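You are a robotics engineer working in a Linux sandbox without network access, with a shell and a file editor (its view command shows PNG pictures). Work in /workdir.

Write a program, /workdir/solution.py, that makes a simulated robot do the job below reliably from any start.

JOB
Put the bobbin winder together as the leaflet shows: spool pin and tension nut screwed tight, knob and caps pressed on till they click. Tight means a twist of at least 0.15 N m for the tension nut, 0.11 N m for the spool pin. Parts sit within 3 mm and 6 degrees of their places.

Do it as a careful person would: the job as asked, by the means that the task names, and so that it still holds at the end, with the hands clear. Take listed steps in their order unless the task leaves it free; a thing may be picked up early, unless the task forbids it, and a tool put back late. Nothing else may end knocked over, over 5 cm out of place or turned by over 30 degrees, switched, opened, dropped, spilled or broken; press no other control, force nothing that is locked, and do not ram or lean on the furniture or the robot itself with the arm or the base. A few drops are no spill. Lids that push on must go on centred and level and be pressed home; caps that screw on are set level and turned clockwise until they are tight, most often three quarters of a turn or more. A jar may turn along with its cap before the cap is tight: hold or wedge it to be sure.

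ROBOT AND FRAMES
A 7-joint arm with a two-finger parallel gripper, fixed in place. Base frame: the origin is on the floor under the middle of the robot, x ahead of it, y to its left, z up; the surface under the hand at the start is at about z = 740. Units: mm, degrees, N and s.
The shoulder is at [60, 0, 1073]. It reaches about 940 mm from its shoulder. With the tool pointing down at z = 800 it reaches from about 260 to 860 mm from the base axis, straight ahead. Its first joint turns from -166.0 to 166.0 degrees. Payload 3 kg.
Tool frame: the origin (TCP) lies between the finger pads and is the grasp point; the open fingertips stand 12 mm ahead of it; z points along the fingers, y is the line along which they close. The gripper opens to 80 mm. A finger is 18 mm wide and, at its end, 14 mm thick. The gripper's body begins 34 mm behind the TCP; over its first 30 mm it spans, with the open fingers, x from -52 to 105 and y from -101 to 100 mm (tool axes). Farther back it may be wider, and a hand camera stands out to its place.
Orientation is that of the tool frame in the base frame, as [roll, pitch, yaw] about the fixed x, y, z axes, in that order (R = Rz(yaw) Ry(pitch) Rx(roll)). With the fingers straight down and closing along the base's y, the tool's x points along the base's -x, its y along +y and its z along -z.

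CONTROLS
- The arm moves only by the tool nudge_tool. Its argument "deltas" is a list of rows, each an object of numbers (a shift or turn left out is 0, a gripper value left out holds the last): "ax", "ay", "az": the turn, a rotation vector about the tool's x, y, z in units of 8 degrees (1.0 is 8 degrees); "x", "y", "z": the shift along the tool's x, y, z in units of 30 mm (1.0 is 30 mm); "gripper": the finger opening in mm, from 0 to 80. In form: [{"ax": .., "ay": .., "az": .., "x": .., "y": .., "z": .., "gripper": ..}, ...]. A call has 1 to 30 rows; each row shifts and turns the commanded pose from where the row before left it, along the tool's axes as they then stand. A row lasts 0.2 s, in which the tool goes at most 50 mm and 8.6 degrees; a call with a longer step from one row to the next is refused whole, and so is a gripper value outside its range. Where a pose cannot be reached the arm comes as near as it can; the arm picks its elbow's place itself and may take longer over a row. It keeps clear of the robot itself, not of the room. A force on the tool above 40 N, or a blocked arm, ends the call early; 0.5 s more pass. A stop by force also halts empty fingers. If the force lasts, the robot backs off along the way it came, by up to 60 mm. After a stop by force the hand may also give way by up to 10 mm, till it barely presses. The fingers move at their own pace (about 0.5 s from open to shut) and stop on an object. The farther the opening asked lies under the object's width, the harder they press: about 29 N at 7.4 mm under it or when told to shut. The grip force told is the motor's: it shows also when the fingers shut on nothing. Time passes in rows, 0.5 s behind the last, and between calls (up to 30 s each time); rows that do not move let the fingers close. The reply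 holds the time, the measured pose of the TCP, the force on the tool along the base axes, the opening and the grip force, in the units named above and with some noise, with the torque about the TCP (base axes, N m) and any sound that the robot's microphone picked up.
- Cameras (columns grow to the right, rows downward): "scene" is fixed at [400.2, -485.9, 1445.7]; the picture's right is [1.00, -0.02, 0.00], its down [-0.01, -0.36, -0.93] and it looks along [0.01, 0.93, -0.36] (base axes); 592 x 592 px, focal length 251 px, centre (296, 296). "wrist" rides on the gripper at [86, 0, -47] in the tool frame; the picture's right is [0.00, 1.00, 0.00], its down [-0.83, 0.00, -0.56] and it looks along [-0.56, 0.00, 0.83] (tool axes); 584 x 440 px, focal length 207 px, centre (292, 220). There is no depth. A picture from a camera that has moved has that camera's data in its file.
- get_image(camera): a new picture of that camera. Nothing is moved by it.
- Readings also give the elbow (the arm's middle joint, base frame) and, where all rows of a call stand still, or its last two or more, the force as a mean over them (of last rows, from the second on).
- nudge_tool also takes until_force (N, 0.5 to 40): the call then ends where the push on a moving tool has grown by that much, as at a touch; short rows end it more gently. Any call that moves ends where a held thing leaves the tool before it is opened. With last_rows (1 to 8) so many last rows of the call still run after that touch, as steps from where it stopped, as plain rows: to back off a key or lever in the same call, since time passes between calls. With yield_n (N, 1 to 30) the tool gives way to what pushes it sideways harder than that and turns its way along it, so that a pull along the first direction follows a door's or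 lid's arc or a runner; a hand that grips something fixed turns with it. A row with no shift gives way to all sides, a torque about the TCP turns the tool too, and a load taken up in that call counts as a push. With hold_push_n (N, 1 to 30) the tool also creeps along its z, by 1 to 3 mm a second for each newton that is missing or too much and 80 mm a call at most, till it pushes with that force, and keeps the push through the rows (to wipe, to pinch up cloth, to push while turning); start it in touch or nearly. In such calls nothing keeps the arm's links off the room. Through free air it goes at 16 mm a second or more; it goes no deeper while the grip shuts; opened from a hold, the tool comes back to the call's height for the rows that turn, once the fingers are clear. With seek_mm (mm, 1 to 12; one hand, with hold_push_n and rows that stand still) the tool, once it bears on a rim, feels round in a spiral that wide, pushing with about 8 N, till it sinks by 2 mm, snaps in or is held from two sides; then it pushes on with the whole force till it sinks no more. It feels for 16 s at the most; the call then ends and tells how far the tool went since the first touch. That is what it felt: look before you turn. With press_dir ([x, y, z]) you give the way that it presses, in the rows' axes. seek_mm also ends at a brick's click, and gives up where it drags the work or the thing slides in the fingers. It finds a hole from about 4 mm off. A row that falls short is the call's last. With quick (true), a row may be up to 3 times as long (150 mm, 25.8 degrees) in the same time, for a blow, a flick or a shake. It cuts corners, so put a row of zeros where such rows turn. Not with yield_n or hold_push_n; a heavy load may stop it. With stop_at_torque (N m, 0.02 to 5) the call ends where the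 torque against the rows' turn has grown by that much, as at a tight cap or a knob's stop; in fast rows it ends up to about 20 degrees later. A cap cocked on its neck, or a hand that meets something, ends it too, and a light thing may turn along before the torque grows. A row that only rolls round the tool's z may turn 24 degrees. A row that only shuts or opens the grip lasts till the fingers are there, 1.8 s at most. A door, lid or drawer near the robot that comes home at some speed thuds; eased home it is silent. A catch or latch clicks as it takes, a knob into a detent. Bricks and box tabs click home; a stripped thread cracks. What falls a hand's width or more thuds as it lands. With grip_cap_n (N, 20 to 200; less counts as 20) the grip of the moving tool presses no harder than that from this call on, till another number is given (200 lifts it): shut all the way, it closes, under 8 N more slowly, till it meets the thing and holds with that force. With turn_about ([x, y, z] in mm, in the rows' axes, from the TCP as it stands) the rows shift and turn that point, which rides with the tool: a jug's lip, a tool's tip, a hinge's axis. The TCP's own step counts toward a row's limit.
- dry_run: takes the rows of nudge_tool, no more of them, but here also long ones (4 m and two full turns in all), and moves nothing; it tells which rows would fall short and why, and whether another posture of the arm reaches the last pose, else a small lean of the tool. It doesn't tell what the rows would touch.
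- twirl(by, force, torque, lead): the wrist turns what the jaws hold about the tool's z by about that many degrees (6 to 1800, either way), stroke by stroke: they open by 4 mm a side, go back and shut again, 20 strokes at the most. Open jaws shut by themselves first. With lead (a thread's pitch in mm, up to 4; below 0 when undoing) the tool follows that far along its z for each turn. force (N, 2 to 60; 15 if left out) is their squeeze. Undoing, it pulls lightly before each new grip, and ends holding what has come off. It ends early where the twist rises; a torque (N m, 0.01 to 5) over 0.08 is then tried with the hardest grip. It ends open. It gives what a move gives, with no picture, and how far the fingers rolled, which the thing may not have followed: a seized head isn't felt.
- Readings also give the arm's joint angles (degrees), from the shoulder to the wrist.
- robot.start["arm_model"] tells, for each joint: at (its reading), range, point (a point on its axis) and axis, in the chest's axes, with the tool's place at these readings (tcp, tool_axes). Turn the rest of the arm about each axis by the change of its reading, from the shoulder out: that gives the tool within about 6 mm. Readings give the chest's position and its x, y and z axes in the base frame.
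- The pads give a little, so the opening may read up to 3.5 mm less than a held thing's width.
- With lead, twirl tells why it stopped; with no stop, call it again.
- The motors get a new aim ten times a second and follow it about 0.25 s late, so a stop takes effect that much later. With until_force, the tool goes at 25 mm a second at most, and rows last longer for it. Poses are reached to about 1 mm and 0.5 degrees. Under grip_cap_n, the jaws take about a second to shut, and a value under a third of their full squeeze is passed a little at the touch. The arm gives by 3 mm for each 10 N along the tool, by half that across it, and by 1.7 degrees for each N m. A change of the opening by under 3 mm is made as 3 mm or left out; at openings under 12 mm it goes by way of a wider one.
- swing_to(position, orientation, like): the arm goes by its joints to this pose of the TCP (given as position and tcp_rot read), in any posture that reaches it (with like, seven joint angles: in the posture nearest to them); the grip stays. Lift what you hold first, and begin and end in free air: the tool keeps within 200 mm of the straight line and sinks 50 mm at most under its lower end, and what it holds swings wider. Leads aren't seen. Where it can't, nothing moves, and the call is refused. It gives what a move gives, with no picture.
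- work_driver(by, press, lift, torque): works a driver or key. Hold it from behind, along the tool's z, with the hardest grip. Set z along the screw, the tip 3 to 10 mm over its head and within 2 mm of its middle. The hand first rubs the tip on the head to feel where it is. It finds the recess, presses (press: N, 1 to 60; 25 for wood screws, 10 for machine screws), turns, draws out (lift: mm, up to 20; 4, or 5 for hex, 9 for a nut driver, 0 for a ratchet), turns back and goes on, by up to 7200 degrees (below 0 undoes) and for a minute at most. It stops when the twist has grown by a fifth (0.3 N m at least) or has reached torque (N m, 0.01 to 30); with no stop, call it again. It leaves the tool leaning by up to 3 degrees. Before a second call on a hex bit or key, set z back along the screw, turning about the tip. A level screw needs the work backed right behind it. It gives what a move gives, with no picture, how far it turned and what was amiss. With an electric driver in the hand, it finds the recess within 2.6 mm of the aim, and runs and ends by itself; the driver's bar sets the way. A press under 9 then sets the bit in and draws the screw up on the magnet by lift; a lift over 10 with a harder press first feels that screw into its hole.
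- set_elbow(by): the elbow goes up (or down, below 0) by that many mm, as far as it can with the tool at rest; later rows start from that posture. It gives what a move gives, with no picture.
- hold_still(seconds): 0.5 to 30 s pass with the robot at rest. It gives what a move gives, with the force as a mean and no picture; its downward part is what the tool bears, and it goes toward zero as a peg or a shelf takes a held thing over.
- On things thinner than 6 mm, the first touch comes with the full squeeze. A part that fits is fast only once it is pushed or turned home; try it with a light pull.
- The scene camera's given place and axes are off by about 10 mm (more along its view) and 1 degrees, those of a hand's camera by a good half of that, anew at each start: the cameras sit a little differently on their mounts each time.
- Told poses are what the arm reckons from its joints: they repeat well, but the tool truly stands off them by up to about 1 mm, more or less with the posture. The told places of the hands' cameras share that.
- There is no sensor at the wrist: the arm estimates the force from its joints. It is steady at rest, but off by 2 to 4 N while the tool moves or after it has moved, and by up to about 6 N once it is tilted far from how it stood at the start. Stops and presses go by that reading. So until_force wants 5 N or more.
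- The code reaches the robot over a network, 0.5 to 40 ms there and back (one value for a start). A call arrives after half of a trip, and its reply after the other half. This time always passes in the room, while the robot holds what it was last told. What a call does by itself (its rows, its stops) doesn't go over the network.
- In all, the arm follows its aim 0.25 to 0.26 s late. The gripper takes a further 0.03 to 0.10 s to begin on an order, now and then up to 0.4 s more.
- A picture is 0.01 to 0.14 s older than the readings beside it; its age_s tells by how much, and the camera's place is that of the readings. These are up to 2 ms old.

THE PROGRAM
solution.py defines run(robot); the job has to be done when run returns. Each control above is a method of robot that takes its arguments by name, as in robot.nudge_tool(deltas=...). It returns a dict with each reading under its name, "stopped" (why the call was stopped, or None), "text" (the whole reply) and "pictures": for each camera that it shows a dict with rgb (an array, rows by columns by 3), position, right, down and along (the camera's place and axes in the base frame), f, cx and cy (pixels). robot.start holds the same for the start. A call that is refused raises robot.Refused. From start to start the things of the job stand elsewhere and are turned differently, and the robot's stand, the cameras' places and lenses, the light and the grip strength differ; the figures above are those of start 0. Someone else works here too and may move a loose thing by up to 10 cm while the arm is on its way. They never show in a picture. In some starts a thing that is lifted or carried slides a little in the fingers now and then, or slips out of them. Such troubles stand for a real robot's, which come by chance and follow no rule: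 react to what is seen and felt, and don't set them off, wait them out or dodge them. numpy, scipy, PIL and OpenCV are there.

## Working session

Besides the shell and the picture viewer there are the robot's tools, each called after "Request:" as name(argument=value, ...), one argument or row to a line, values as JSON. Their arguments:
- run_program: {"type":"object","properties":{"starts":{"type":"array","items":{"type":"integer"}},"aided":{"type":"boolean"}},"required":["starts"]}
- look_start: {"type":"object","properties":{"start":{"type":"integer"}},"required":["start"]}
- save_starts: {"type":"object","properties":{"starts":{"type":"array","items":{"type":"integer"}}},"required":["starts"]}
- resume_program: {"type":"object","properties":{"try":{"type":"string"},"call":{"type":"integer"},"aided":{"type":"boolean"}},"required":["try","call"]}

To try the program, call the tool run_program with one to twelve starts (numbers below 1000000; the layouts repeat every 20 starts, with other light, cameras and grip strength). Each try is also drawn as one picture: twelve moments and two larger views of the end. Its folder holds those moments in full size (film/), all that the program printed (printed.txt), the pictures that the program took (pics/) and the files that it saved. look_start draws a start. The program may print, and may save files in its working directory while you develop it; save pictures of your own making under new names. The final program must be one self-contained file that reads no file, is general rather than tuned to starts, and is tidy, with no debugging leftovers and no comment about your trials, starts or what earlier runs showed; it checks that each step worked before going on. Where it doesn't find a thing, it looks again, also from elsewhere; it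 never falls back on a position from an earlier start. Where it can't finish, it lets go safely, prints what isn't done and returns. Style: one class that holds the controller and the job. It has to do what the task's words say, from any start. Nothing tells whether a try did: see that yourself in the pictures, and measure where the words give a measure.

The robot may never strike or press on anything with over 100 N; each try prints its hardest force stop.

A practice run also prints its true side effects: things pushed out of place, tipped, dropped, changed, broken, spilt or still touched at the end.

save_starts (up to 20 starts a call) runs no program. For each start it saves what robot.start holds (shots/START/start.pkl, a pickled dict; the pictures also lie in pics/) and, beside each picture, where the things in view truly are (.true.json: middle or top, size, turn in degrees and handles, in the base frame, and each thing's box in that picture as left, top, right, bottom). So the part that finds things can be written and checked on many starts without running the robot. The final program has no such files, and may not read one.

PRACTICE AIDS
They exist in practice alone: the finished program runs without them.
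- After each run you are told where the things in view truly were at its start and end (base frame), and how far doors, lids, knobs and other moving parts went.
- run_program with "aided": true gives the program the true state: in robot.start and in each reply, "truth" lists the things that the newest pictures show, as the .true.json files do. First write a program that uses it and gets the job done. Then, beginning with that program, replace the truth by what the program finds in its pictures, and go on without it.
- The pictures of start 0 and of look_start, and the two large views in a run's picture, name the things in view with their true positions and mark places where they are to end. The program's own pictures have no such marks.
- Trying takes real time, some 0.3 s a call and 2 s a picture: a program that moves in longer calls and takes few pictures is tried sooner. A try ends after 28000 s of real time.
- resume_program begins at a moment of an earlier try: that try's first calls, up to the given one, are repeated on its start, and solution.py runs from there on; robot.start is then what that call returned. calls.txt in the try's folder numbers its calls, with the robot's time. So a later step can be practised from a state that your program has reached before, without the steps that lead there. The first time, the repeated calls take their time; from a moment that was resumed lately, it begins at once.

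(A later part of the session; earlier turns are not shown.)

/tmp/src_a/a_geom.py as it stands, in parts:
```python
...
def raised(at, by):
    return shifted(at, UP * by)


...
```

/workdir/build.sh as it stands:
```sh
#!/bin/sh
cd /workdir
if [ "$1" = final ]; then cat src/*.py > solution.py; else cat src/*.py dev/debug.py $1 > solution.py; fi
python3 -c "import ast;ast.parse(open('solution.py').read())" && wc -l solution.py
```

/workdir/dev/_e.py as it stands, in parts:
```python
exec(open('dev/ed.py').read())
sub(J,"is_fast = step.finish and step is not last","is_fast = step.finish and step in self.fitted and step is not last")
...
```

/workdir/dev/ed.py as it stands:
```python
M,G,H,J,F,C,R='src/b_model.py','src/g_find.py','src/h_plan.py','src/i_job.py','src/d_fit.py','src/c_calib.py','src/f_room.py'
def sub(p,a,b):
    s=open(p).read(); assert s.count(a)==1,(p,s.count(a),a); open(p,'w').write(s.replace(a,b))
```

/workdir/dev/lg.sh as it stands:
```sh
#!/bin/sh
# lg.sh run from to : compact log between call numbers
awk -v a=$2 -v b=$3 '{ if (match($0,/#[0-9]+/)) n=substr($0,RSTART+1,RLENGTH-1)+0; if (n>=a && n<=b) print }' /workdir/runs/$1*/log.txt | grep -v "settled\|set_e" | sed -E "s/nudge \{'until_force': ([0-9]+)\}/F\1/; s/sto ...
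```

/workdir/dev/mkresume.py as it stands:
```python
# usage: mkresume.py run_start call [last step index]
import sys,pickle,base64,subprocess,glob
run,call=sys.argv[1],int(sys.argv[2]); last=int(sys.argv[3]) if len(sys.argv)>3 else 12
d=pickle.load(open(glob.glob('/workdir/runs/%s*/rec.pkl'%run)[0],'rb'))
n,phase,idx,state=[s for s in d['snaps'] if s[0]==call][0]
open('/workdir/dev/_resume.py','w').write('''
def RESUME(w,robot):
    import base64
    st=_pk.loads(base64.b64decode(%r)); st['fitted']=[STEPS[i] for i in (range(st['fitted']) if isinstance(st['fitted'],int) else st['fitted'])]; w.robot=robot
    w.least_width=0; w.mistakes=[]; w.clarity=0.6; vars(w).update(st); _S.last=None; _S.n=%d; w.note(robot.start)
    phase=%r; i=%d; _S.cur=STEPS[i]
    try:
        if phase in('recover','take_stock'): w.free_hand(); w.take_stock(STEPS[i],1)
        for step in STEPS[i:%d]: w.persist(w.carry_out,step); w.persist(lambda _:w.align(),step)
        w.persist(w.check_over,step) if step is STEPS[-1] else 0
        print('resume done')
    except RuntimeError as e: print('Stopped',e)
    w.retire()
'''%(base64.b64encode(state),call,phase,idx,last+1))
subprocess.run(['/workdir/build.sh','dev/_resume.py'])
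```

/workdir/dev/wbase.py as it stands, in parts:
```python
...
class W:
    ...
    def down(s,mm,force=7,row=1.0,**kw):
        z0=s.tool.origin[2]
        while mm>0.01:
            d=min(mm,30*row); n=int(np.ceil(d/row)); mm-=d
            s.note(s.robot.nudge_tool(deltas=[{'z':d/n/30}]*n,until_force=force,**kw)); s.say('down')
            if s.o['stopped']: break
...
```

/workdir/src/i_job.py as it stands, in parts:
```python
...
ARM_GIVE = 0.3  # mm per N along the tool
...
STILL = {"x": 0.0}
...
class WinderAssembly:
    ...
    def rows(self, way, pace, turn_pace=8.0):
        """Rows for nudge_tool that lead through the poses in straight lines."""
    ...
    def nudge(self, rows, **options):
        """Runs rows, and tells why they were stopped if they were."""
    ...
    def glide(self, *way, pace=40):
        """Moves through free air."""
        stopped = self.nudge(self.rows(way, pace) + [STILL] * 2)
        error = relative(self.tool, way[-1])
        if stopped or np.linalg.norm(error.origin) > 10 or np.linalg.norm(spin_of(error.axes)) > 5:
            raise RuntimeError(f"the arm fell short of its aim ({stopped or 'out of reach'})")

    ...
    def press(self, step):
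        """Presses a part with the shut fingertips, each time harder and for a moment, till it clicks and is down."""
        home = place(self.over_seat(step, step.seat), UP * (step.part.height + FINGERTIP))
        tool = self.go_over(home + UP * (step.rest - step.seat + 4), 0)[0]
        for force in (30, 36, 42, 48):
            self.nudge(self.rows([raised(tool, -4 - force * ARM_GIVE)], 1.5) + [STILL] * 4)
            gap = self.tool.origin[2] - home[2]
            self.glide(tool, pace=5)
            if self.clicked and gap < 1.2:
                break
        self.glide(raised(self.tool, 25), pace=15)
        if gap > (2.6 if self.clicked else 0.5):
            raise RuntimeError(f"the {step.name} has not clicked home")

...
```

```bash
cd /workdir; python3 - <<'E'
exec(open('dev/ed.py').read())
sub(J,'''        """Presses a part with the shut fingertips, each time harder and for a moment, till it clicks and is down."""''','''        """Presses a part with the shut fingertips till it clicks and is down. The arm gives like a spring,
        so each stroke aims deeper than the last to press harder."""''')
sub(J,'''        for force in (30, 36, 42, 48):
            self.nudge(self.rows([raised(tool, -4 - force * ARM_GIVE)], 1.5) + [STILL] * 4)
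            gap = self.tool.origin[2] - home[2]
            self.glide(tool, pace=5)
''','''        for depth in (14, 17, 19, 21, 24, 28):
            self.nudge(self.rows([raised(self.tool, -depth)], 1.5) + [STILL] * 4)
            gap = self.tool.origin[2] - home[2]
            self.nudge(self.rows([raised(self.tool, depth)], 5))
            self.glide(tool, pace=5)
''')
E
grep "== press" runs/030_start212/log.txt; python3 dev/mkresume.py 030_start212 $(grep "== press hub" runs/030_start212/log.txt | sed -E 's/.*#([0-9]+).*/\1/') 4
```

```text
== press hub cap #123 t178 real 355
== press crank knob #262 t365 real 678
== press spool cap #699 t1317 real 2759
1890 solution.py
```

Request:
resume_program(
  try="030_start212",
  call=123,
)

```text
start 212: the program ran to its end; ended at 392 s after 157 calls; force stops 0; side effects: none; picture: runs/034_start212/film.png
truly, at the start (base frame, mm): drive wheel middle [509.0, 304.0, 761.0], turned -45.0 degrees; winder spindle middle [299.0, 268.0, 768.0], turned 171.0 degrees; steel bobbin middle [387.0, 161.0, 753.0], turned 78.0 degrees; tension disc middle [361.0, 481.0, 760.0], turned -45.0 degrees; tension disc middle [400.0, 442.0, 760.0], turned -45.0 degrees; tension spring middle [198.0, 458.0, 755.0], turned -18.0 degrees; spool felt middle [442.0, 398.0, 760.0], turned -45.0 degrees; orange spool middle [193.0, 323.0, 766.0], turned -52.0 degrees; hub cap middle [333.0, 187.0, 747.0], turned 96.0 degrees; crank knob middle [428.0, 265.0, 764.0], turned 135.0 degrees; tension nut middle [234.0, 513.0, 755.0], turned -98.0 degrees; spool pin middle [166.0, 435.0, 756.0], turned 3.0 degrees; spool cap middle [231.0, 593.0, 755.0], turned -25.0 degrees; thread wax middle [55.0, 668.0, 750.0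], turned 135.0 degrees; yellow bobbin middle [11.0, 623.0, 745.0], turned 135.0 degrees; green spool middle [100.0, 712.0, 762.0], turned 135.0 degrees
truly, at the end (base frame, mm): drive wheel middle [357.0, 337.0, 785.0], turned -45.0 degrees; winder spindle middle [317.0, 377.0, 792.0], turned -144.0 degrees; steel bobbin middle [317.0, 377.0, 803.0], turned 130.0 degrees; tension disc middle [361.0, 481.0, 760.0], turned -45.0 degrees; tension disc middle [400.0, 442.0, 760.0], turned -45.0 degrees; tension spring middle [198.0, 458.0, 755.0], turned -18.0 degrees; spool felt middle [442.0, 398.0, 760.0], turned -45.0 degrees; orange spool middle [192.0, 324.0, 766.0], turned -53.0 degrees; hub cap middle [357.0, 336.0, 804.0], turned 135.0 degrees; crank knob middle [381.0, 312.0, 801.0], turned 168.0 degrees; tension nut middle [234.0, 513.0, 755.0], turned -98.0 degrees; spool pin middle [166.0, 437.0, 756.0], turned 57.0 degrees; spool cap middle [231.0, 593.0, 755.0], turned -25.0 degrees; winder base middle [315.0, 378.0, 789.0], turned -45.0 degrees; work board middle [403.0, 467.0, 749.0], turned -45.0 degrees; winder leaflet middle [491.0, 554.0, 881.0], turned -45.0 degrees
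resume done
```

```bash
cd /workdir; bash dev/lg.sh 034_start212 123 400 | grep -A8 "== press"; ./build.sh final; awk 'length>120' solution.py | wc -l; rm -rf old/src_035; cp -r src old/src_035; cp solution.py old/final_035.py; md5sum solution.py; grep -n "open(\|import \|truth\|pickle" solution.py
```

```text
== press hub cap #129 
 #131 nudge g0 [ 88.98 -24.79 77.36] F [0.6, -1.8, 0.4] w 0.0 
 #135 F7 [60.27 0.95 81.46] F [0.1, -1.4, -0.7] w 0.0 
 #140 nudge [60.69 1.23 75.56] F [-1.7, -7.4, 22.0] w 0.0 {heard: snap}
== put_on winder spindle #143 
 #144 nudge g80 [ 60.13 0.52 105.96] F [0.3, -1.3, -0.8] w 79.9 
 measured (([ 66.88, -88.84, -0.04]), tilt 0.0 head -97 q 0.86, moved, ([-0.51, 0.34, -0.21]))
 direct cost 1.51 (0s)
 grasp winder spindle [ 66.88 -88.84 25.46] yaw 133 lean 0 in part [ 0. 0. 25.5] open 28 room [ 4.13 2.06 19.19]
--
== press crank knob #264 
 #266 nudge g0 [131.9 -7.32 85.06] F [0.7, -0.5, 0.6] w 0.0 
 #270 F7 [95.06 0.67 87.76] F [0.3, -1.9, -0.4] w 0.0 
 #273 nudge [94.42 1.44 80.86] F [-0.9, -5.4, 19.4] w 0.0 {heard: snap}
 #277 nudge g11 [ 94. 1.3 112.16] F [0.2, -2.3, 0.0] w 11.0 
 #279 nudge g80 [ 95.06 0.95 147.16] F [1.3, -2.3, -0.6] w 79.9 
end #280 t392
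1790 solution.py
0
b9cd35a239b3e2bf085b89b78122a83f  solution.py
2:from functools import cache
3:from itertools import product
4:from types import SimpleNamespace
6:import cv2
7:import numpy as np
8:from scipy.optimize import least_squares
9:from scipy.spatial.transform import Rotation
```

Request:
run_program(
  starts=[640,1861,3304,5528,8171,14452,26635,43397,61282,88847,123454,654316],
)

```text
start 640: the program ran to its end; ended at 1531 s after 789 calls; force stops 1, the hardest at 40 N; side effects: none; picture: runs/035_start640/film.png
truly, at the start (base frame, mm): drive wheel middle [544.0, 269.0, 761.0], turned -45.0 degrees; winder spindle middle [417.0, 184.0, 768.0], turned -45.0 degrees; steel bobbin middle [265.0, 295.0, 753.0], turned 166.0 degrees; tension disc middle [396.0, 445.0, 760.0], turned -45.0 degrees; tension disc middle [435.0, 407.0, 760.0], turned -45.0 degrees; tension spring middle [240.0, 429.0, 755.0], turned -136.0 degrees; spool felt middle [477.0, 363.0, 760.0], turned -45.0 degrees; orange spool middle [165.0, 306.0, 755.0], turned -47.0 degrees; hub cap middle [347.0, 173.0, 747.0], turned -78.0 degrees; crank knob middle [463.0, 230.0, 764.0], turned 135.0 degrees; tension nut middle [255.0, 478.0, 755.0], turned -111.0 degrees; spool pin middle [207.0, 399.0, 756.0], turned -138.0 degrees; spool cap middle [152.0, 518.0, 747.0], turned 56.0 degrees; winder base middle [350.0, 343.0, 789.0], turned -45.0 degrees; work board middle [438.0, 431.0, 749.0], turned -45.0 degrees; winder leaflet middle [526.0, 519.0, 881.0], turned -45.0 degrees
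truly, at the end (base frame, mm): drive wheel middle [393.0, 300.0, 785.0], turned -42.0 degrees; winder spindle middle [350.0, 339.0, 792.0], turned 47.0 degrees; steel bobbin middle [351.0, 339.0, 803.0], turned -53.0 degrees; tension disc middle [302.0, 350.0, 797.0], turned 51.0 degrees; spool felt middle [304.0, 410.0, 787.0], turned 35.0 degrees; orange spool middle [304.0, 410.0, 812.0], turned 26.0 degrees; hub cap middle [392.0, 300.0, 804.0], turned -22.0 degrees; crank knob middle [418.0, 278.0, 801.0], turned 172.0 degrees; tension nut middle [302.0, 350.0, 821.0], turned -128.0 degrees; spool cap middle [303.0, 410.0, 842.0], turned 27.0 degrees; winder base middle [348.0, 341.0, 789.0], turned -43.0 degrees; work board middle [439.0, 432.0, 749.0], turned -45.0 degrees; winder leaflet middle [527.0, 519.0, 881.0], turned -45.0 degrees; yellow bobbin middle [46.0, 588.0, 745.0], turned 135.0 degrees; green bobbin middle [1.0, 543.0, 745.0], turned 135.0 degrees
The bobbin winder is assembled.

start 1861: the program ran to its end; ended at 1464 s after 793 calls; force stops 0; side effects: none; picture: runs/035_start1861/film.png
truly, at the start (base frame, mm): drive wheel middle [474.0, 339.0, 761.0], turned -45.0 degrees; winder spindle middle [346.0, 255.0, 768.0], turned -45.0 degrees; steel bobbin middle [330.0, 208.0, 752.0], turned -54.0 degrees; tension disc middle [325.0, 516.0, 760.0], turned -45.0 degrees; tension disc middle [364.0, 477.0, 760.0], turned -45.0 degrees; tension spring middle [213.0, 571.0, 755.0], turned 111.0 degrees; spool felt middle [407.0, 434.0, 760.0], turned -45.0 degrees; orange spool middle [170.0, 719.0, 755.0], turned 26.0 degrees; hub cap middle [369.0, 147.0, 747.0], turned 75.0 degrees; crank knob middle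 [300.0, 274.0, 757.0], turned 14.0 degrees; tension nut middle [113.0, 470.0, 755.0], turned 180.0 degrees; spool pin middle [252.0, 589.0, 756.0], turned -102.0 degrees; spool cap middle [192.0, 329.0, 747.0], turned 164.0 degrees; winder leaflet middle [455.0, 590.0, 881.0], turned -45.0 degrees; winder base middle [279.0, 414.0, 789.0], turned -45.0 degrees; work board middle [368.0, 502.0, 749.0], turned -45.0 degrees
truly, at the end (base frame, mm): drive wheel middle [322.0, 371.0, 785.0], turned -43.0 degrees; winder spindle middle [281.0, 411.0, 792.0], turned 44.0 degrees; steel bobbin middle [281.0, 411.0, 803.0], turned -48.0 degrees; tension disc middle [233.0, 423.0, 794.0], turned 50.0 degrees; tension disc middle [233.0, 423.0, 797.0], turned 50.0 degrees; spool felt middle [236.0, 484.0, 787.0], turned 29.0 degrees; orange spool middle [236.0, 484.0, 812.0], turned -156.0 degrees; hub cap middle [322.0, 371.0, 804.0], turned 49.0 degrees; crank knob middle [347.0, 348.0, 801.0], turned -4.0 degrees; tension nut middle [233.0, 423.0, 821.0], turned 146.0 degrees; spool cap middle [236.0, 483.0, 842.0], turned -131.0 degrees; winder base middle [279.0, 413.0, 789.0], turned -44.0 degrees; work board middle [368.0, 502.0, 749.0], turned -45.0 degrees; winder leaflet middle [456.0, 589.0, 881.0], turned -45.0 degrees; yellow bobbin middle [-25.0, 658.0, 745.0], turned 135.0 degrees; green bobbin middle [-69.0, 614.0, 745.0], turned 135.0 degrees
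The bobbin winder is assembled.

start 3304: the program ran to its end; ended at 1342 s after 720 calls; force stops 0; side effects: none; picture: runs/035_start3304/film.png
truly, at the start (base frame, mm): drive wheel middle [509.0, 304.0, 761.0], turned -45.0 degrees; winder spindle middle [382.0, 219.0, 768.0], turned -45.0 degrees; steel bobbin middle [408.0, 138.0, 753.0], turned 134.0 degrees; tension disc middle [361.0, 481.0, 760.0], turned -45.0 degrees; tension disc middle [400.0, 442.0, 760.0], turned -45.0 degrees; tension spring middle [332.0, 541.0, 755.0], turned 34.0 degrees; spool felt middle [442.0, 398.0, 760.0], turned -45.0 degrees; orange spool middle [44.0, 475.0, 762.0], turned -28.0 degrees; hub cap middle [296.0, 266.0, 755.0], turned 62.0 degrees; crank knob middle [428.0, 265.0, 764.0], turned 135.0 degrees; tension nut middle [214.0, 512.0, 755.0], turned 108.0 degrees; spool pin middle [284.0, 570.0, 756.0], turned -92.0 degrees; spool cap middle [252.0, 308.0, 755.0], turned 124.0 degrees; green bobbin middle [-34.0, 578.0, 745.0], turned 135.0 degrees; winder base middle [315.0, 378.0, 789.0], turned -45.0 degrees; yellow bobbin middle [11.0, 623.0, 745.0], turned 135.0 degrees
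truly, at the end (base frame, mm): drive wheel middle [357.0, 336.0, 785.0], turned -44.0 degrees; winder spindle middle [316.0, 376.0, 792.0], turned -17.0 degrees; steel bobbin middle [316.0, 376.0, 803.0], turned -29.0 degrees; tension disc middle [269.0, 388.0, 797.0], turned 34.0 degrees; tension disc middle [269.0, 387.0, 794.0], turned 60.0 degrees; spool felt middle [271.0, 448.0, 787.0], turned 27.0 degrees; orange spool middle [270.0, 448.0, 812.0], turned -56.0 degrees; hub cap middle [357.0, 336.0, 804.0], turned 140.0 degrees; crank knob middle [382.0, 312.0, 801.0], turned 167.0 degrees; tension nut middle [268.0, 388.0, 821.0], turned 109.0 degrees; spool cap middle [271.0, 448.0, 842.0], turned -175.0 degrees; winder base middle [314.0, 378.0, 789.0], turned -44.0 degrees; work board middle [404.0, 467.0, 749.0], turned -45.0 degrees; winder leaflet middle [496.0, 557.0, 881.0], turned -46.0 degrees; yellow bobbin middle [11.0, 623.0, 745.0], turned 135.0 degrees
The bobbin winder is assembled.

start 5528: the program ran to its end; ended at 1763 s after 1028 calls; force stops 0; side effects: none; picture: runs/035_start5528/film.png
truly, at the start (base frame, mm): drive wheel middle [509.0, 445.0, 761.0], turned -45.0 degrees; winder spindle middle [369.0, 345.0, 768.0], turned -79.0 degrees; steel bobbin middle [296.0, 396.0, 753.0], turned -52.0 degrees; tension disc middle [361.0, 622.0, 760.0], turned -45.0 degrees; tension disc middle [400.0, 583.0, 760.0], turned -45.0 degrees; tension spring middle [252.0, 708.0, 755.0], turned -57.0 degrees; spool felt middle [442.0, 540.0, 760.0], turned -45.0 degrees; orange spool middle [241.0, 750.0, 770.0], turned -129.0 degrees; hub cap middle [260.0, 436.0, 755.0], turned 80.0 degrees; crank knob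 middle [428.0, 407.0, 764.0], turned 135.0 degrees; tension nut middle [221.0, 651.0, 755.0], turned 11.0 degrees; spool pin middle [159.0, 566.0, 756.0], turned 96.0 degrees; spool cap middle [149.0, 709.0, 752.0], turned -155.0 degrees; folded green t-shirt middle [640.0, 244.0, 771.0], turned -44.0 degrees; folded grey t-shirt middle [644.0, 254.0, 750.0], turned -46.0 degrees; winder base middle [315.0, 520.0, 789.0], turned -45.0 degrees
truly, at the end (base frame, mm): drive wheel middle [357.0, 477.0, 785.0], turned -44.0 degrees; winder spindle middle [316.0, 518.0, 792.0], turned -42.0 degrees; steel bobbin middle [317.0, 518.0, 803.0], turned 21.0 degrees; tension disc middle [269.0, 530.0, 797.0], turned 49.0 degrees; spool felt middle [272.0, 590.0, 787.0], turned 14.0 degrees; orange spool middle [273.0, 590.0, 812.0], turned -69.0 degrees; hub cap middle [358.0, 478.0, 804.0], turned 133.0 degrees; crank knob middle [382.0, 454.0, 801.0], turned 168.0 degrees; tension nut middle [269.0, 530.0, 821.0], turned 25.0 degrees; spool cap middle [272.0, 590.0, 842.0], turned 170.0 degrees; winder base middle [315.0, 520.0, 789.0], turned -45.0 degrees; work board middle [404.0, 608.0, 749.0], turned -45.0 degrees; winder leaflet middle [491.0, 696.0, 881.0], turned -45.0 degrees; yellow bobbin middle [11.0, 764.0, 745.0], turned 135.0 degrees
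spool cap: what is in the fingers does not look like the spool cap
spool cap: the spool cap is not where it was
spool cap: the fingers have missed the spool cap
spool cap: the spool cap is not where it was
The bobbin winder is assembled.

start 8171: the program ran to its end; ended at 1444 s after 793 calls; force stops 0; side effects: none; picture: runs/035_start8171/film.png
truly, at the start (base frame, mm): drive wheel middle [544.0, 410.0, 761.0], turned -45.0 degrees; winder spindle middle [417.0, 325.0, 768.0], turned -45.0 degrees; steel bobbin middle [454.0, 284.0, 753.0], turned -45.0 degrees; tension disc middle [396.0, 587.0, 760.0], turned -45.0 degrees; tension disc middle [435.0, 548.0, 760.0], turned -45.0 degrees; tension spring middle [326.0, 674.0, 755.0], turned 56.0 degrees; spool felt middle [477.0, 504.0, 760.0], turned -45.0 degrees; orange spool middle [288.0, 706.0, 770.0], turned -162.0 degrees; hub cap middle [568.0, 329.0, 747.0], turned 145.0 degrees; crank knob middle [365.0, 613.0, 757.0], turned 145.0 degrees; tension nut middle [269.0, 598.0, 755.0], turned -47.0 degrees; spool pin middle [195.0, 559.0, 756.0], turned 140.0 degrees; spool cap middle [307.0, 371.0, 753.0], turned -119.0 degrees; green bobbin middle [1.0, 684.0, 745.0], turned 135.0 degrees
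truly, at the end (base frame, mm): drive wheel middle [393.0, 443.0, 785.0], turned -45.0 degrees; winder spindle middle [352.0, 484.0, 792.0], turned 20.0 degrees; steel bobbin middle [352.0, 485.0, 803.0], turned 121.0 degrees; tension disc middle [304.0, 497.0, 794.0], turned 35.0 degrees; tension disc middle [304.0, 497.0, 797.0], turned 46.0 degrees; tension spring middle [305.0, 496.0, 806.0], turned 116.0 degrees; spool felt middle [308.0, 557.0, 787.0], turned 33.0 degrees; orange spool middle [308.0, 557.0, 812.0], turned -98.0 degrees; hub cap middle [393.0, 444.0, 804.0], turned 110.0 degrees; crank knob middle [416.0, 419.0, 801.0], turned 6.0 degrees; tension nut middle [304.0, 497.0, 821.0], turned -100.0 degrees; spool cap middle [307.0, 557.0, 842.0], turned -34.0 degrees; winder base middle [350.0, 486.0, 789.0], turned -45.0 degrees; work board middle [440.0, 574.0, 749.0], turned -45.0 degrees; winder leaflet middle [527.0, 661.0, 881.0], turned -45.0 degrees; yellow bobbin middle [46.0, 729.0, 745.0], turned 135.0 degrees
The bobbin winder is assembled.

start 14452: the program ran to its end; ended at 1343 s after 731 calls; force stops 0; side effects: none; picture: runs/035_start14452/film.png
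truly, at the start (base frame, mm): drive wheel middle [509.0, 304.0, 761.0], turned -45.0 degrees; winder spindle middle [299.0, 268.0, 768.0], turned 171.0 degrees; steel bobbin middle [387.0, 161.0, 753.0], turned 78.0 degrees; tension disc middle [361.0, 481.0, 760.0], turned -45.0 degrees; tension disc middle [400.0, 442.0, 760.0], turned -45.0 degrees; tension spring middle [198.0, 458.0, 755.0], turned -18.0 degrees; spool felt middle [442.0, 398.0, 760.0], turned -45.0 degrees; orange spool middle [193.0, 323.0, 766.0], turned -52.0 degrees; hub cap middle [333.0, 187.0, 747.0], turned 96.0 degrees; crank knob middle [428.0, 265.0, 764.0], turned 135.0 degrees; tension nut middle [234.0, 513.0, 755.0], turned -98.0 degrees; spool pin middle [166.0, 435.0, 756.0], turned 3.0 degrees; spool cap middle [231.0, 593.0, 755.0], turned -25.0 degrees; winder base middle [315.0, 378.0, 789.0], turned -45.0 degrees; green bobbin middle [-34.0, 578.0, 745.0], turned 135.0 degrees; yellow bobbin middle [11.0, 623.0, 745.0], turned 135.0 degrees
truly, at the end (base frame, mm): drive wheel middle [358.0, 338.0, 785.0], turned -44.0 degrees; winder spindle middle [317.0, 378.0, 792.0], turned -146.0 degrees; steel bobbin middle [317.0, 377.0, 803.0], turned 135.0 degrees; tension disc middle [269.0, 390.0, 797.0], turned 50.0 degrees; spool felt middle [271.0, 449.0, 787.0], turned 27.0 degrees; orange spool middle [271.0, 450.0, 812.0], turned -9.0 degrees; hub cap middle [358.0, 338.0, 804.0], turned 142.0 degrees; crank knob middle [382.0, 314.0, 801.0], turned 153.0 degrees; tension nut middle [269.0, 390.0, 821.0], turned -161.0 degrees; spool cap middle [272.0, 450.0, 842.0], turned 27.0 degrees; winder base middle [315.0, 379.0, 789.0], turned -44.0 degrees; work board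 middle [404.0, 468.0, 749.0], turned -45.0 degrees; winder leaflet middle [491.0, 555.0, 881.0], turned -45.0 degrees; yellow bobbin middle [11.0, 623.0, 745.0], turned 135.0 degrees; green bobbin middle [-34.0, 578.0, 745.0], turned 135.0 degrees
The bobbin winder is assembled.

start 26635: the program ran to its end; ended at 1453 s after 776 calls; force stops 2, the hardest at 42 N; side effects: none; picture: runs/035_start26635/film.png
truly, at the start (base frame, mm): drive wheel middle [615.0, 339.0, 761.0], turned -45.0 degrees; winder spindle middle [488.0, 255.0, 768.0], turned -45.0 degrees; steel bobbin middle [467.0, 194.0, 745.0], turned 94.0 degrees; tension disc middle [467.0, 516.0, 760.0], turned -45.0 degrees; tension disc middle [506.0, 477.0, 760.0], turned -45.0 degrees; tension spring middle [425.0, 525.0, 755.0], turned -118.0 degrees; spool felt middle [548.0, 434.0, 760.0], turned -45.0 degrees; orange spool middle [395.0, 303.0, 770.0], turned 103.0 degrees; hub cap middle [526.0, 147.0, 747.0], turned -5.0 degrees; crank knob middle [534.0, 301.0, 764.0], turned 135.0 degrees; tension nut middle [295.0, 517.0, 755.0], turned 56.0 degrees; spool pin middle [385.0, 619.0, 756.0], turned 173.0 degrees; spool cap middle [283.0, 648.0, 747.0], turned -28.0 degrees; folded green t-shirt middle [746.0, 138.0, 771.0], turned -44.0 degrees; folded grey t-shirt middle [750.0, 148.0, 750.0], turned -46.0 degrees
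truly, at the end (base frame, mm): drive wheel middle [464.0, 372.0, 785.0], turned -44.0 degrees; winder spindle middle [423.0, 411.0, 792.0], turned 157.0 degrees; steel bobbin middle [423.0, 411.0, 803.0], turned -146.0 degrees; tension disc middle [375.0, 423.0, 794.0], turned 48.0 degrees; tension disc middle [375.0, 423.0, 797.0], turned 18.0 degrees; tension spring middle [375.0, 424.0, 806.0], turned -72.0 degrees; spool felt middle [377.0, 483.0, 787.0], turned 15.0 degrees; orange spool middle [377.0, 484.0, 812.0], turned 135.0 degrees; hub cap middle [464.0, 371.0, 804.0], turned -24.0 degrees; crank knob middle [488.0, 348.0, 801.0], turned -96.0 degrees; tension nut middle [375.0, 423.0, 821.0], turned -37.0 degrees; spool cap middle [377.0, 483.0, 843.0], turned -80.0 degrees; winder base middle [421.0, 413.0, 789.0], turned -44.0 degrees; work board middle [510.0, 503.0, 749.0], turned -45.0 degrees; winder leaflet middle [598.0, 590.0, 881.0], turned -45.0 degrees; yellow bobbin middle [117.0, 658.0, 745.0], turned 135.0 degrees
The bobbin winder is assembled.

start 43397: the program ran to its end; ended at 1499 s after 808 calls; force stops 3, the hardest at 44 N; side effects: none; picture: runs/035_start43397/film.png
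truly, at the start (base frame, mm): drive wheel middle [615.0, 269.0, 761.0], turned -45.0 degrees; winder spindle middle [465.0, 181.0, 768.0], turned 149.0 degrees; steel bobbin middle [480.0, 122.0, 750.0], turned 152.0 degrees; tension disc middle [467.0, 445.0, 760.0], turned -45.0 degrees; tension disc middle [506.0, 407.0, 760.0], turned -45.0 degrees; tension spring middle [422.0, 518.0, 755.0], turned 4.0 degrees; spool felt middle [548.0, 363.0, 760.0], turned -45.0 degrees; orange spool middle [156.0, 450.0, 762.0], turned -84.0 degrees; hub cap middle [321.0, 282.0, 751.0], turned 118.0 degrees; crank knob middle [435.0, 211.0, 757.0], turned -50.0 degrees; tension nut middle [272.0, 369.0, 755.0], turned -37.0 degrees; spool pin middle [353.0, 500.0, 756.0], turned 85.0 degrees; spool cap middle [295.0, 517.0, 755.0], turned 115.0 degrees; winder base middle [421.0, 343.0, 789.0], turned -45.0 degrees; work board middle [509.0, 431.0, 749.0], turned -45.0 degrees; winder leaflet middle [597.0, 519.0, 881.0], turned -45.0 degrees
truly, at the end (base frame, mm): drive wheel middle [463.0, 301.0, 785.0], turned -44.0 degrees; winder spindle middle [421.0, 340.0, 792.0], turned -127.0 degrees; steel bobbin middle [422.0, 340.0, 803.0], turned -91.0 degrees; tension disc middle [374.0, 352.0, 797.0], turned 36.0 degrees; tension disc middle [374.0, 351.0, 794.0], turned 57.0 degrees; tension spring middle [373.0, 352.0, 806.0], turned 51.0 degrees; spool felt middle [375.0, 412.0, 787.0], turned -21.0 degrees; orange spool middle [376.0, 411.0, 812.0], turned -109.0 degrees; hub cap middle [463.0, 300.0, 804.0], turned 98.0 degrees; crank knob middle [487.0, 277.0, 801.0], turned -47.0 degrees; tension nut middle [373.0, 351.0, 821.0], turned 24.0 degrees;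 spool cap middle [375.0, 411.0, 843.0], turned 120.0 degrees; winder base middle [420.0, 342.0, 789.0], turned -44.0 degrees; work board middle [510.0, 432.0, 749.0], turned -45.0 degrees; winder leaflet middle [597.0, 519.0, 881.0], turned -45.0 degrees; yellow bobbin middle [117.0, 588.0, 745.0], turned 135.0 degrees
The bobbin winder is assembled.

start 61282: the program ran to its end; ended at 1386 s after 747 calls; force stops 0; side effects: none; picture: runs/035_start61282/film.png
truly, at the start (base frame, mm): drive wheel middle [509.0, 445.0, 761.0], turned -45.0 degrees; winder spindle middle [382.0, 361.0, 768.0], turned -45.0 degrees; steel bobbin middle [412.0, 288.0, 753.0], turned -37.0 degrees; tension disc middle [361.0, 622.0, 760.0], turned -45.0 degrees; tension disc middle [400.0, 583.0, 760.0], turned -45.0 degrees; tension spring middle [237.0, 634.0, 755.0], turned 125.0 degrees; spool felt middle [442.0, 540.0, 760.0], turned -45.0 degrees; orange spool middle [229.0, 772.0, 770.0], turned -82.0 degrees; hub cap middle [460.0, 361.0, 755.0], turned 135.0 degrees; crank knob middle [428.0, 407.0, 764.0], turned 135.0 degrees; tension nut middle [213.0, 663.0, 755.0], turned 117.0 degrees; spool pin middle [206.0, 495.0, 755.0], turned -121.0 degrees; spool cap middle [285.0, 390.0, 752.0], turned -49.0 degrees; winder base middle [315.0, 520.0, 789.0], turned -45.0 degrees
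truly, at the end (base frame, mm): drive wheel middle [356.0, 478.0, 785.0], turned -44.0 degrees; winder spindle middle [316.0, 518.0, 792.0], turned -3.0 degrees; steel bobbin middle [316.0, 518.0, 803.0], turned 155.0 degrees; tension disc middle [267.0, 529.0, 794.0], turned 48.0 degrees; tension disc middle [267.0, 530.0, 797.0], turned 48.0 degrees; tension spring middle [267.0, 529.0, 806.0], turned 85.0 degrees; spool felt middle [271.0, 590.0, 787.0], turned 40.0 degrees; orange spool middle [270.0, 589.0, 812.0], turned 1.0 degrees; hub cap middle [357.0, 478.0, 804.0], turned 110.0 degrees; crank knob middle [381.0, 454.0, 801.0], turned 166.0 degrees; tension nut middle [268.0, 529.0, 821.0], turned 102.0 degrees; spool cap middle [270.0, 590.0, 842.0], turned 33.0 degrees; winder base middle [314.0, 519.0, 789.0], turned -44.0 degrees; work board middle [403.0, 608.0, 749.0], turned -45.0 degrees; winder leaflet middle [491.0, 696.0, 881.0], turned -45.0 degrees; yellow bobbin middle [11.0, 764.0, 745.0], turned 135.0 degrees
The bobbin winder is assembled.

start 88847: the program ran to its end; ended at 1508 s after 816 calls; force stops 0; side effects: none; picture: runs/035_start88847/film.png
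truly, at the start (base frame, mm): drive wheel middle [474.0, 410.0, 761.0], turned -45.0 degrees; winder spindle middle [346.0, 325.0, 768.0], turned -45.0 degrees; steel bobbin middle [378.0, 209.0, 745.0], turned 168.0 degrees; tension disc middle [325.0, 587.0, 760.0], turned -45.0 degrees; tension disc middle [364.0, 548.0, 760.0], turned -45.0 degrees; spool felt middle [407.0, 504.0, 760.0], turned -45.0 degrees; orange spool middle [107.0, 487.0, 762.0], turned 115.0 degrees; hub cap middle [203.0, 418.0, 755.0], turned 103.0 degrees; crank knob middle [197.0, 602.0, 757.0], turned -147.0 degrees; tension nut middle [128.0, 545.0, 755.0], turned 156.0 degrees; spool pin middle [263.0, 633.0, 756.0], turned 139.0 degrees; spool cap middle [226.0, 371.0, 747.0], turned -126.0 degrees; folded green t-shirt middle [604.0, 209.0, 771.0], turned -44.0 degrees; folded grey t-shirt middle [609.0, 219.0, 750.0], turned -46.0 degrees; winder base middle [279.0, 484.0, 789.0], turned -45.0 degrees
truly, at the end (base frame, mm): drive wheel middle [322.0, 442.0, 785.0], turned -44.0 degrees; winder spindle middle [281.0, 482.0, 792.0], turned 5.0 degrees; steel bobbin middle [281.0, 482.0, 803.0], turned -3.0 degrees; tension disc middle [233.0, 494.0, 794.0], turned 44.0 degrees; tension disc middle [233.0, 495.0, 797.0], turned 48.0 degrees; spool felt middle [236.0, 555.0, 787.0], turned 28.0 degrees; orange spool middle [236.0, 554.0, 812.0], turned 80.0 degrees; hub cap middle [322.0, 442.0, 804.0], turned 180.0 degrees; crank knob middle [346.0, 418.0, 801.0], turned -47.0 degrees; tension nut middle [233.0, 494.0, 821.0], turned 150.0 degrees; spool cap middle [236.0, 555.0, 842.0], turned -51.0 degrees; winder base middle [279.0, 484.0, 789.0], turned -44.0 degrees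; work board middle [368.0, 573.0, 749.0], turned -45.0 degrees; winder leaflet middle [456.0, 660.0, 881.0], turned -45.0 degrees; yellow bobbin middle [-25.0, 729.0, 745.0], turned 135.0 degrees; green bobbin middle [-69.0, 684.0, 745.0], turned 135.0 degrees
The bobbin winder is assembled.

start 123454: the program ran to its end; ended at 1460 s after 770 calls; force stops 0; side effects: none; picture: runs/035_start123454/film.png
truly, at the start (base frame, mm): drive wheel middle [509.0, 304.0, 761.0], turned -45.0 degrees; winder spindle middle [382.0, 219.0, 768.0], turned -45.0 degrees; steel bobbin middle [410.0, 118.0, 745.0], turned 81.0 degrees; tension disc middle [361.0, 481.0, 760.0], turned -45.0 degrees; tension disc middle [400.0, 442.0, 760.0], turned -45.0 degrees; tension spring middle [215.0, 358.0, 755.0], turned -132.0 degrees; spool felt middle [442.0, 398.0, 760.0], turned -45.0 degrees; orange spool middle [214.0, 585.0, 770.0], turned -165.0 degrees; hub cap middle [231.0, 302.0, 751.0], turned -80.0 degrees; crank knob middle [428.0, 265.0, 764.0], turned 135.0 degrees; tension nut middle [310.0, 509.0, 755.0], turned -127.0 degrees; spool pin middle [258.0, 517.0, 756.0], turned -39.0 degrees; spool cap middle [185.0, 541.0, 755.0], turned 32.0 degrees; yellow bobbin middle [11.0, 623.0, 745.0], turned 135.0 degrees; green bobbin middle [-34.0, 578.0, 745.0], turned 135.0 degrees; thread wax middle [55.0, 668.0, 750.0], turned 135.0 degrees
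truly, at the end (base frame, mm): drive wheel middle [360.0, 332.0, 785.0], turned -43.0 degrees; winder spindle middle [319.0, 372.0, 792.0], turned 174.0 degrees; steel bobbin middle [318.0, 373.0, 803.0], turned -66.0 degrees; tension disc middle [270.0, 384.0, 794.0], turned 46.0 degrees; tension disc middle [271.0, 384.0, 797.0], turned 2.0 degrees; tension spring middle [270.0, 383.0, 806.0], turned -116.0 degrees; spool felt middle [272.0, 444.0, 787.0], turned 43.0 degrees; orange spool middle [272.0, 443.0, 812.0], turned -135.0 degrees; hub cap middle [360.0, 332.0, 804.0], turned -16.0 degrees; crank knob middle [385.0, 309.0, 801.0], turned 168.0 degrees; tension nut middle [270.0, 383.0, 821.0], turned -63.0 degrees; spool cap middle [273.0, 443.0, 842.0], turned 42.0 degrees; winder base middle [317.0, 374.0, 789.0], turned -44.0 degrees; work board middle [406.0, 463.0, 749.0], turned -45.0 degrees; winder leaflet middle [493.0, 551.0, 881.0], turned -45.0 degrees; yellow bobbin middle [11.0, 623.0, 745.0], turned 135.0 degrees
The bobbin winder is assembled.

start 654316: the program ran to its end; ended at 1672 s after 954 calls; force stops 0; side effects: none; picture: runs/035_start654316/film.png
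truly, at the start (base frame, mm): drive wheel middle [525.0, -145.0, 761.0], turned -90.0 degrees; winder spindle middle [355.0, 64.0, 768.0], turned -141.0 degrees; steel bobbin middle [340.0, -154.0, 753.0], turned -112.0 degrees; tension disc middle [545.0, 85.0, 760.0], turned -90.0 degrees; tension disc middle [545.0, 30.0, 760.0], turned -90.0 degrees; tension spring middle [566.0, 138.0, 755.0], turned 134.0 degrees; spool felt middle [544.0, -31.0, 760.0], turned -90.0 degrees; orange spool middle [526.0, 309.0, 762.0], turned 106.0 degrees; hub cap middle [328.0, -90.0, 752.0], turned 25.0 degrees; crank knob middle [440.0, -115.0, 764.0], turned 90.0 degrees; tension nut middle [351.0, 3.0, 755.0], turned -171.0 degrees; spool pin middle [468.0, 181.0, 756.0], turned -31.0 degrees; spool cap middle [416.0, 275.0, 755.0], turned 154.0 degrees; winder base middle [440.0, 45.0, 789.0], turned -90.0 degrees; work board middle [565.0, 45.0, 749.0], turned -90.0 degrees; folded green t-shirt middle [475.0, -380.0, 771.0], turned -89.0 degrees
truly, at the end (base frame, mm): drive wheel middle [441.0, -15.0, 785.0], turned -89.0 degrees; winder spindle middle [441.0, 42.0, 792.0], turned -35.0 degrees; steel bobbin middle [441.0, 43.0, 803.0], turned -58.0 degrees; tension disc middle [415.0, 84.0, 797.0], turned 3.0 degrees; spool felt middle [461.0, 126.0, 787.0], turned -15.0 degrees; orange spool middle [461.0, 126.0, 812.0], turned 64.0 degrees; hub cap middle [441.0, -15.0, 804.0], turned 32.0 degrees; crank knob middle [441.0, -49.0, 801.0], turned 119.0 degrees; tension nut middle [415.0, 85.0, 821.0], turned -129.0 degrees; spool cap middle [460.0, 125.0, 842.0], turned 141.0 degrees; winder base middle [440.0, 45.0, 789.0], turned -90.0 degrees; work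 board middle [566.0, 45.0, 749.0], turned -90.0 degrees; winder leaflet middle [690.0, 45.0, 881.0], turned -90.0 degrees; yellow bobbin middle [398.0, 433.0, 745.0], turned 90.0 degrees; green bobbin middle [335.0, 433.0, 745.0], turned 90.0 degrees
tension disc: the tension disc has slipped in the fingers
tension disc: the tension disc has slipped in the fingers
The bobbin winder is assembled.
```

```bash
cd /workdir; ls; md5sum solution.py; ls -d */ | head -50; ls runs 2>/dev/null | tail -30
```

```text
build.sh
dev
old
pics
runs
shots
solution.py
src
start0
tab.py
v
b9cd35a239b3e2bf085b89b78122a83f  solution.py
dev/
old/
pics/
runs/
shots/
src/
start0/
v/
030_start224
030_start228
030_start231
031_start214
032_start214
033_start1007
033_start12345
033_start20250
033_start2513
033_start31823
033_start334
033_start4102
033_start50006
033_start77709
033_start7776
033_start9019
033_start99998
034_start212
035_start123454
035_start14452
035_start1861
035_start26635
035_start3304
035_start43397
035_start5528
035_start61282
035_start640
035_start654316
035_start8171
035_start88847
```

```bash
cd /workdir; ls runs/035_start26635 runs/035_start26635/pics | tail -60; cat runs/035_start26635/printed.txt; tail -30 runs/035_start26635/calls.txt | cut -c1-260
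```

```text
609_wrist.json
609_wrist.png
612_wrist.json
612_wrist.png
615_wrist.json
615_wrist.png
619_wrist.json
619_wrist.png
636_wrist.json
636_wrist.png
639_wrist.json
639_wrist.png
661_wrist.json
661_wrist.png
665_wrist.json
665_wrist.png
680_wrist.json
680_wrist.png
683_wrist.json
683_wrist.png
692_wrist.json
692_wrist.png
696_wrist.json
696_wrist.png
701_wrist.json
701_wrist.png
704_wrist.json
704_wrist.png
721_wrist.json
721_wrist.png
725_wrist.json
725_wrist.png
738_wrist.json
738_wrist.png
741_wrist.json
741_wrist.png
745_wrist.json
745_wrist.png
750_wrist.json
750_wrist.png
765_wrist.json
765_wrist.png
767_wrist.json
767_wrist.png
778_wrist.json
778_wrist.png
781_wrist.json
781_wrist.png
816_wrist.json
816_wrist.png
819_wrist.json
819_wrist.png
824_wrist.json
824_wrist.png
827_wrist.json
827_wrist.png
830_wrist.json
830_wrist.png
833_wrist.json
833_wrist.png
The bobbin winder is assembled.
747 1412.4 s nudge_tool
748 1413.9 s nudge_tool
749 1415.6 s nudge_tool
750 1419.2 s nudge_tool
751 1420.9 s nudge_tool
752 1422.8 s nudge_tool
753 1424.1 s nudge_tool
754 1425.4 s nudge_tool
755 1425.5 s dry_run
756 1428.0 s nudge_tool
757 1428.0 s get_image
758 1428.0 s dry_run
759 1430.5 s nudge_tool
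760 1430.5 s get_image
761 1432.0 s dry_run
762 1434.6 s nudge_tool
763 1435.7 s nudge_tool
764 1435.7 s get_image
765 1435.7 s dry_run
766 1438.2 s nudge_tool
767 1438.2 s get_image
768 1439.9 s dry_run
769 1442.4 s nudge_tool
770 1442.4 s get_image
771 1442.5 s dry_run
772 1445.0 s nudge_tool
773 1445.0 s get_image
774 1447.7 s nudge_tool
775 1451.6 s nudge_tool
776 1452.7 s nudge_tool
```

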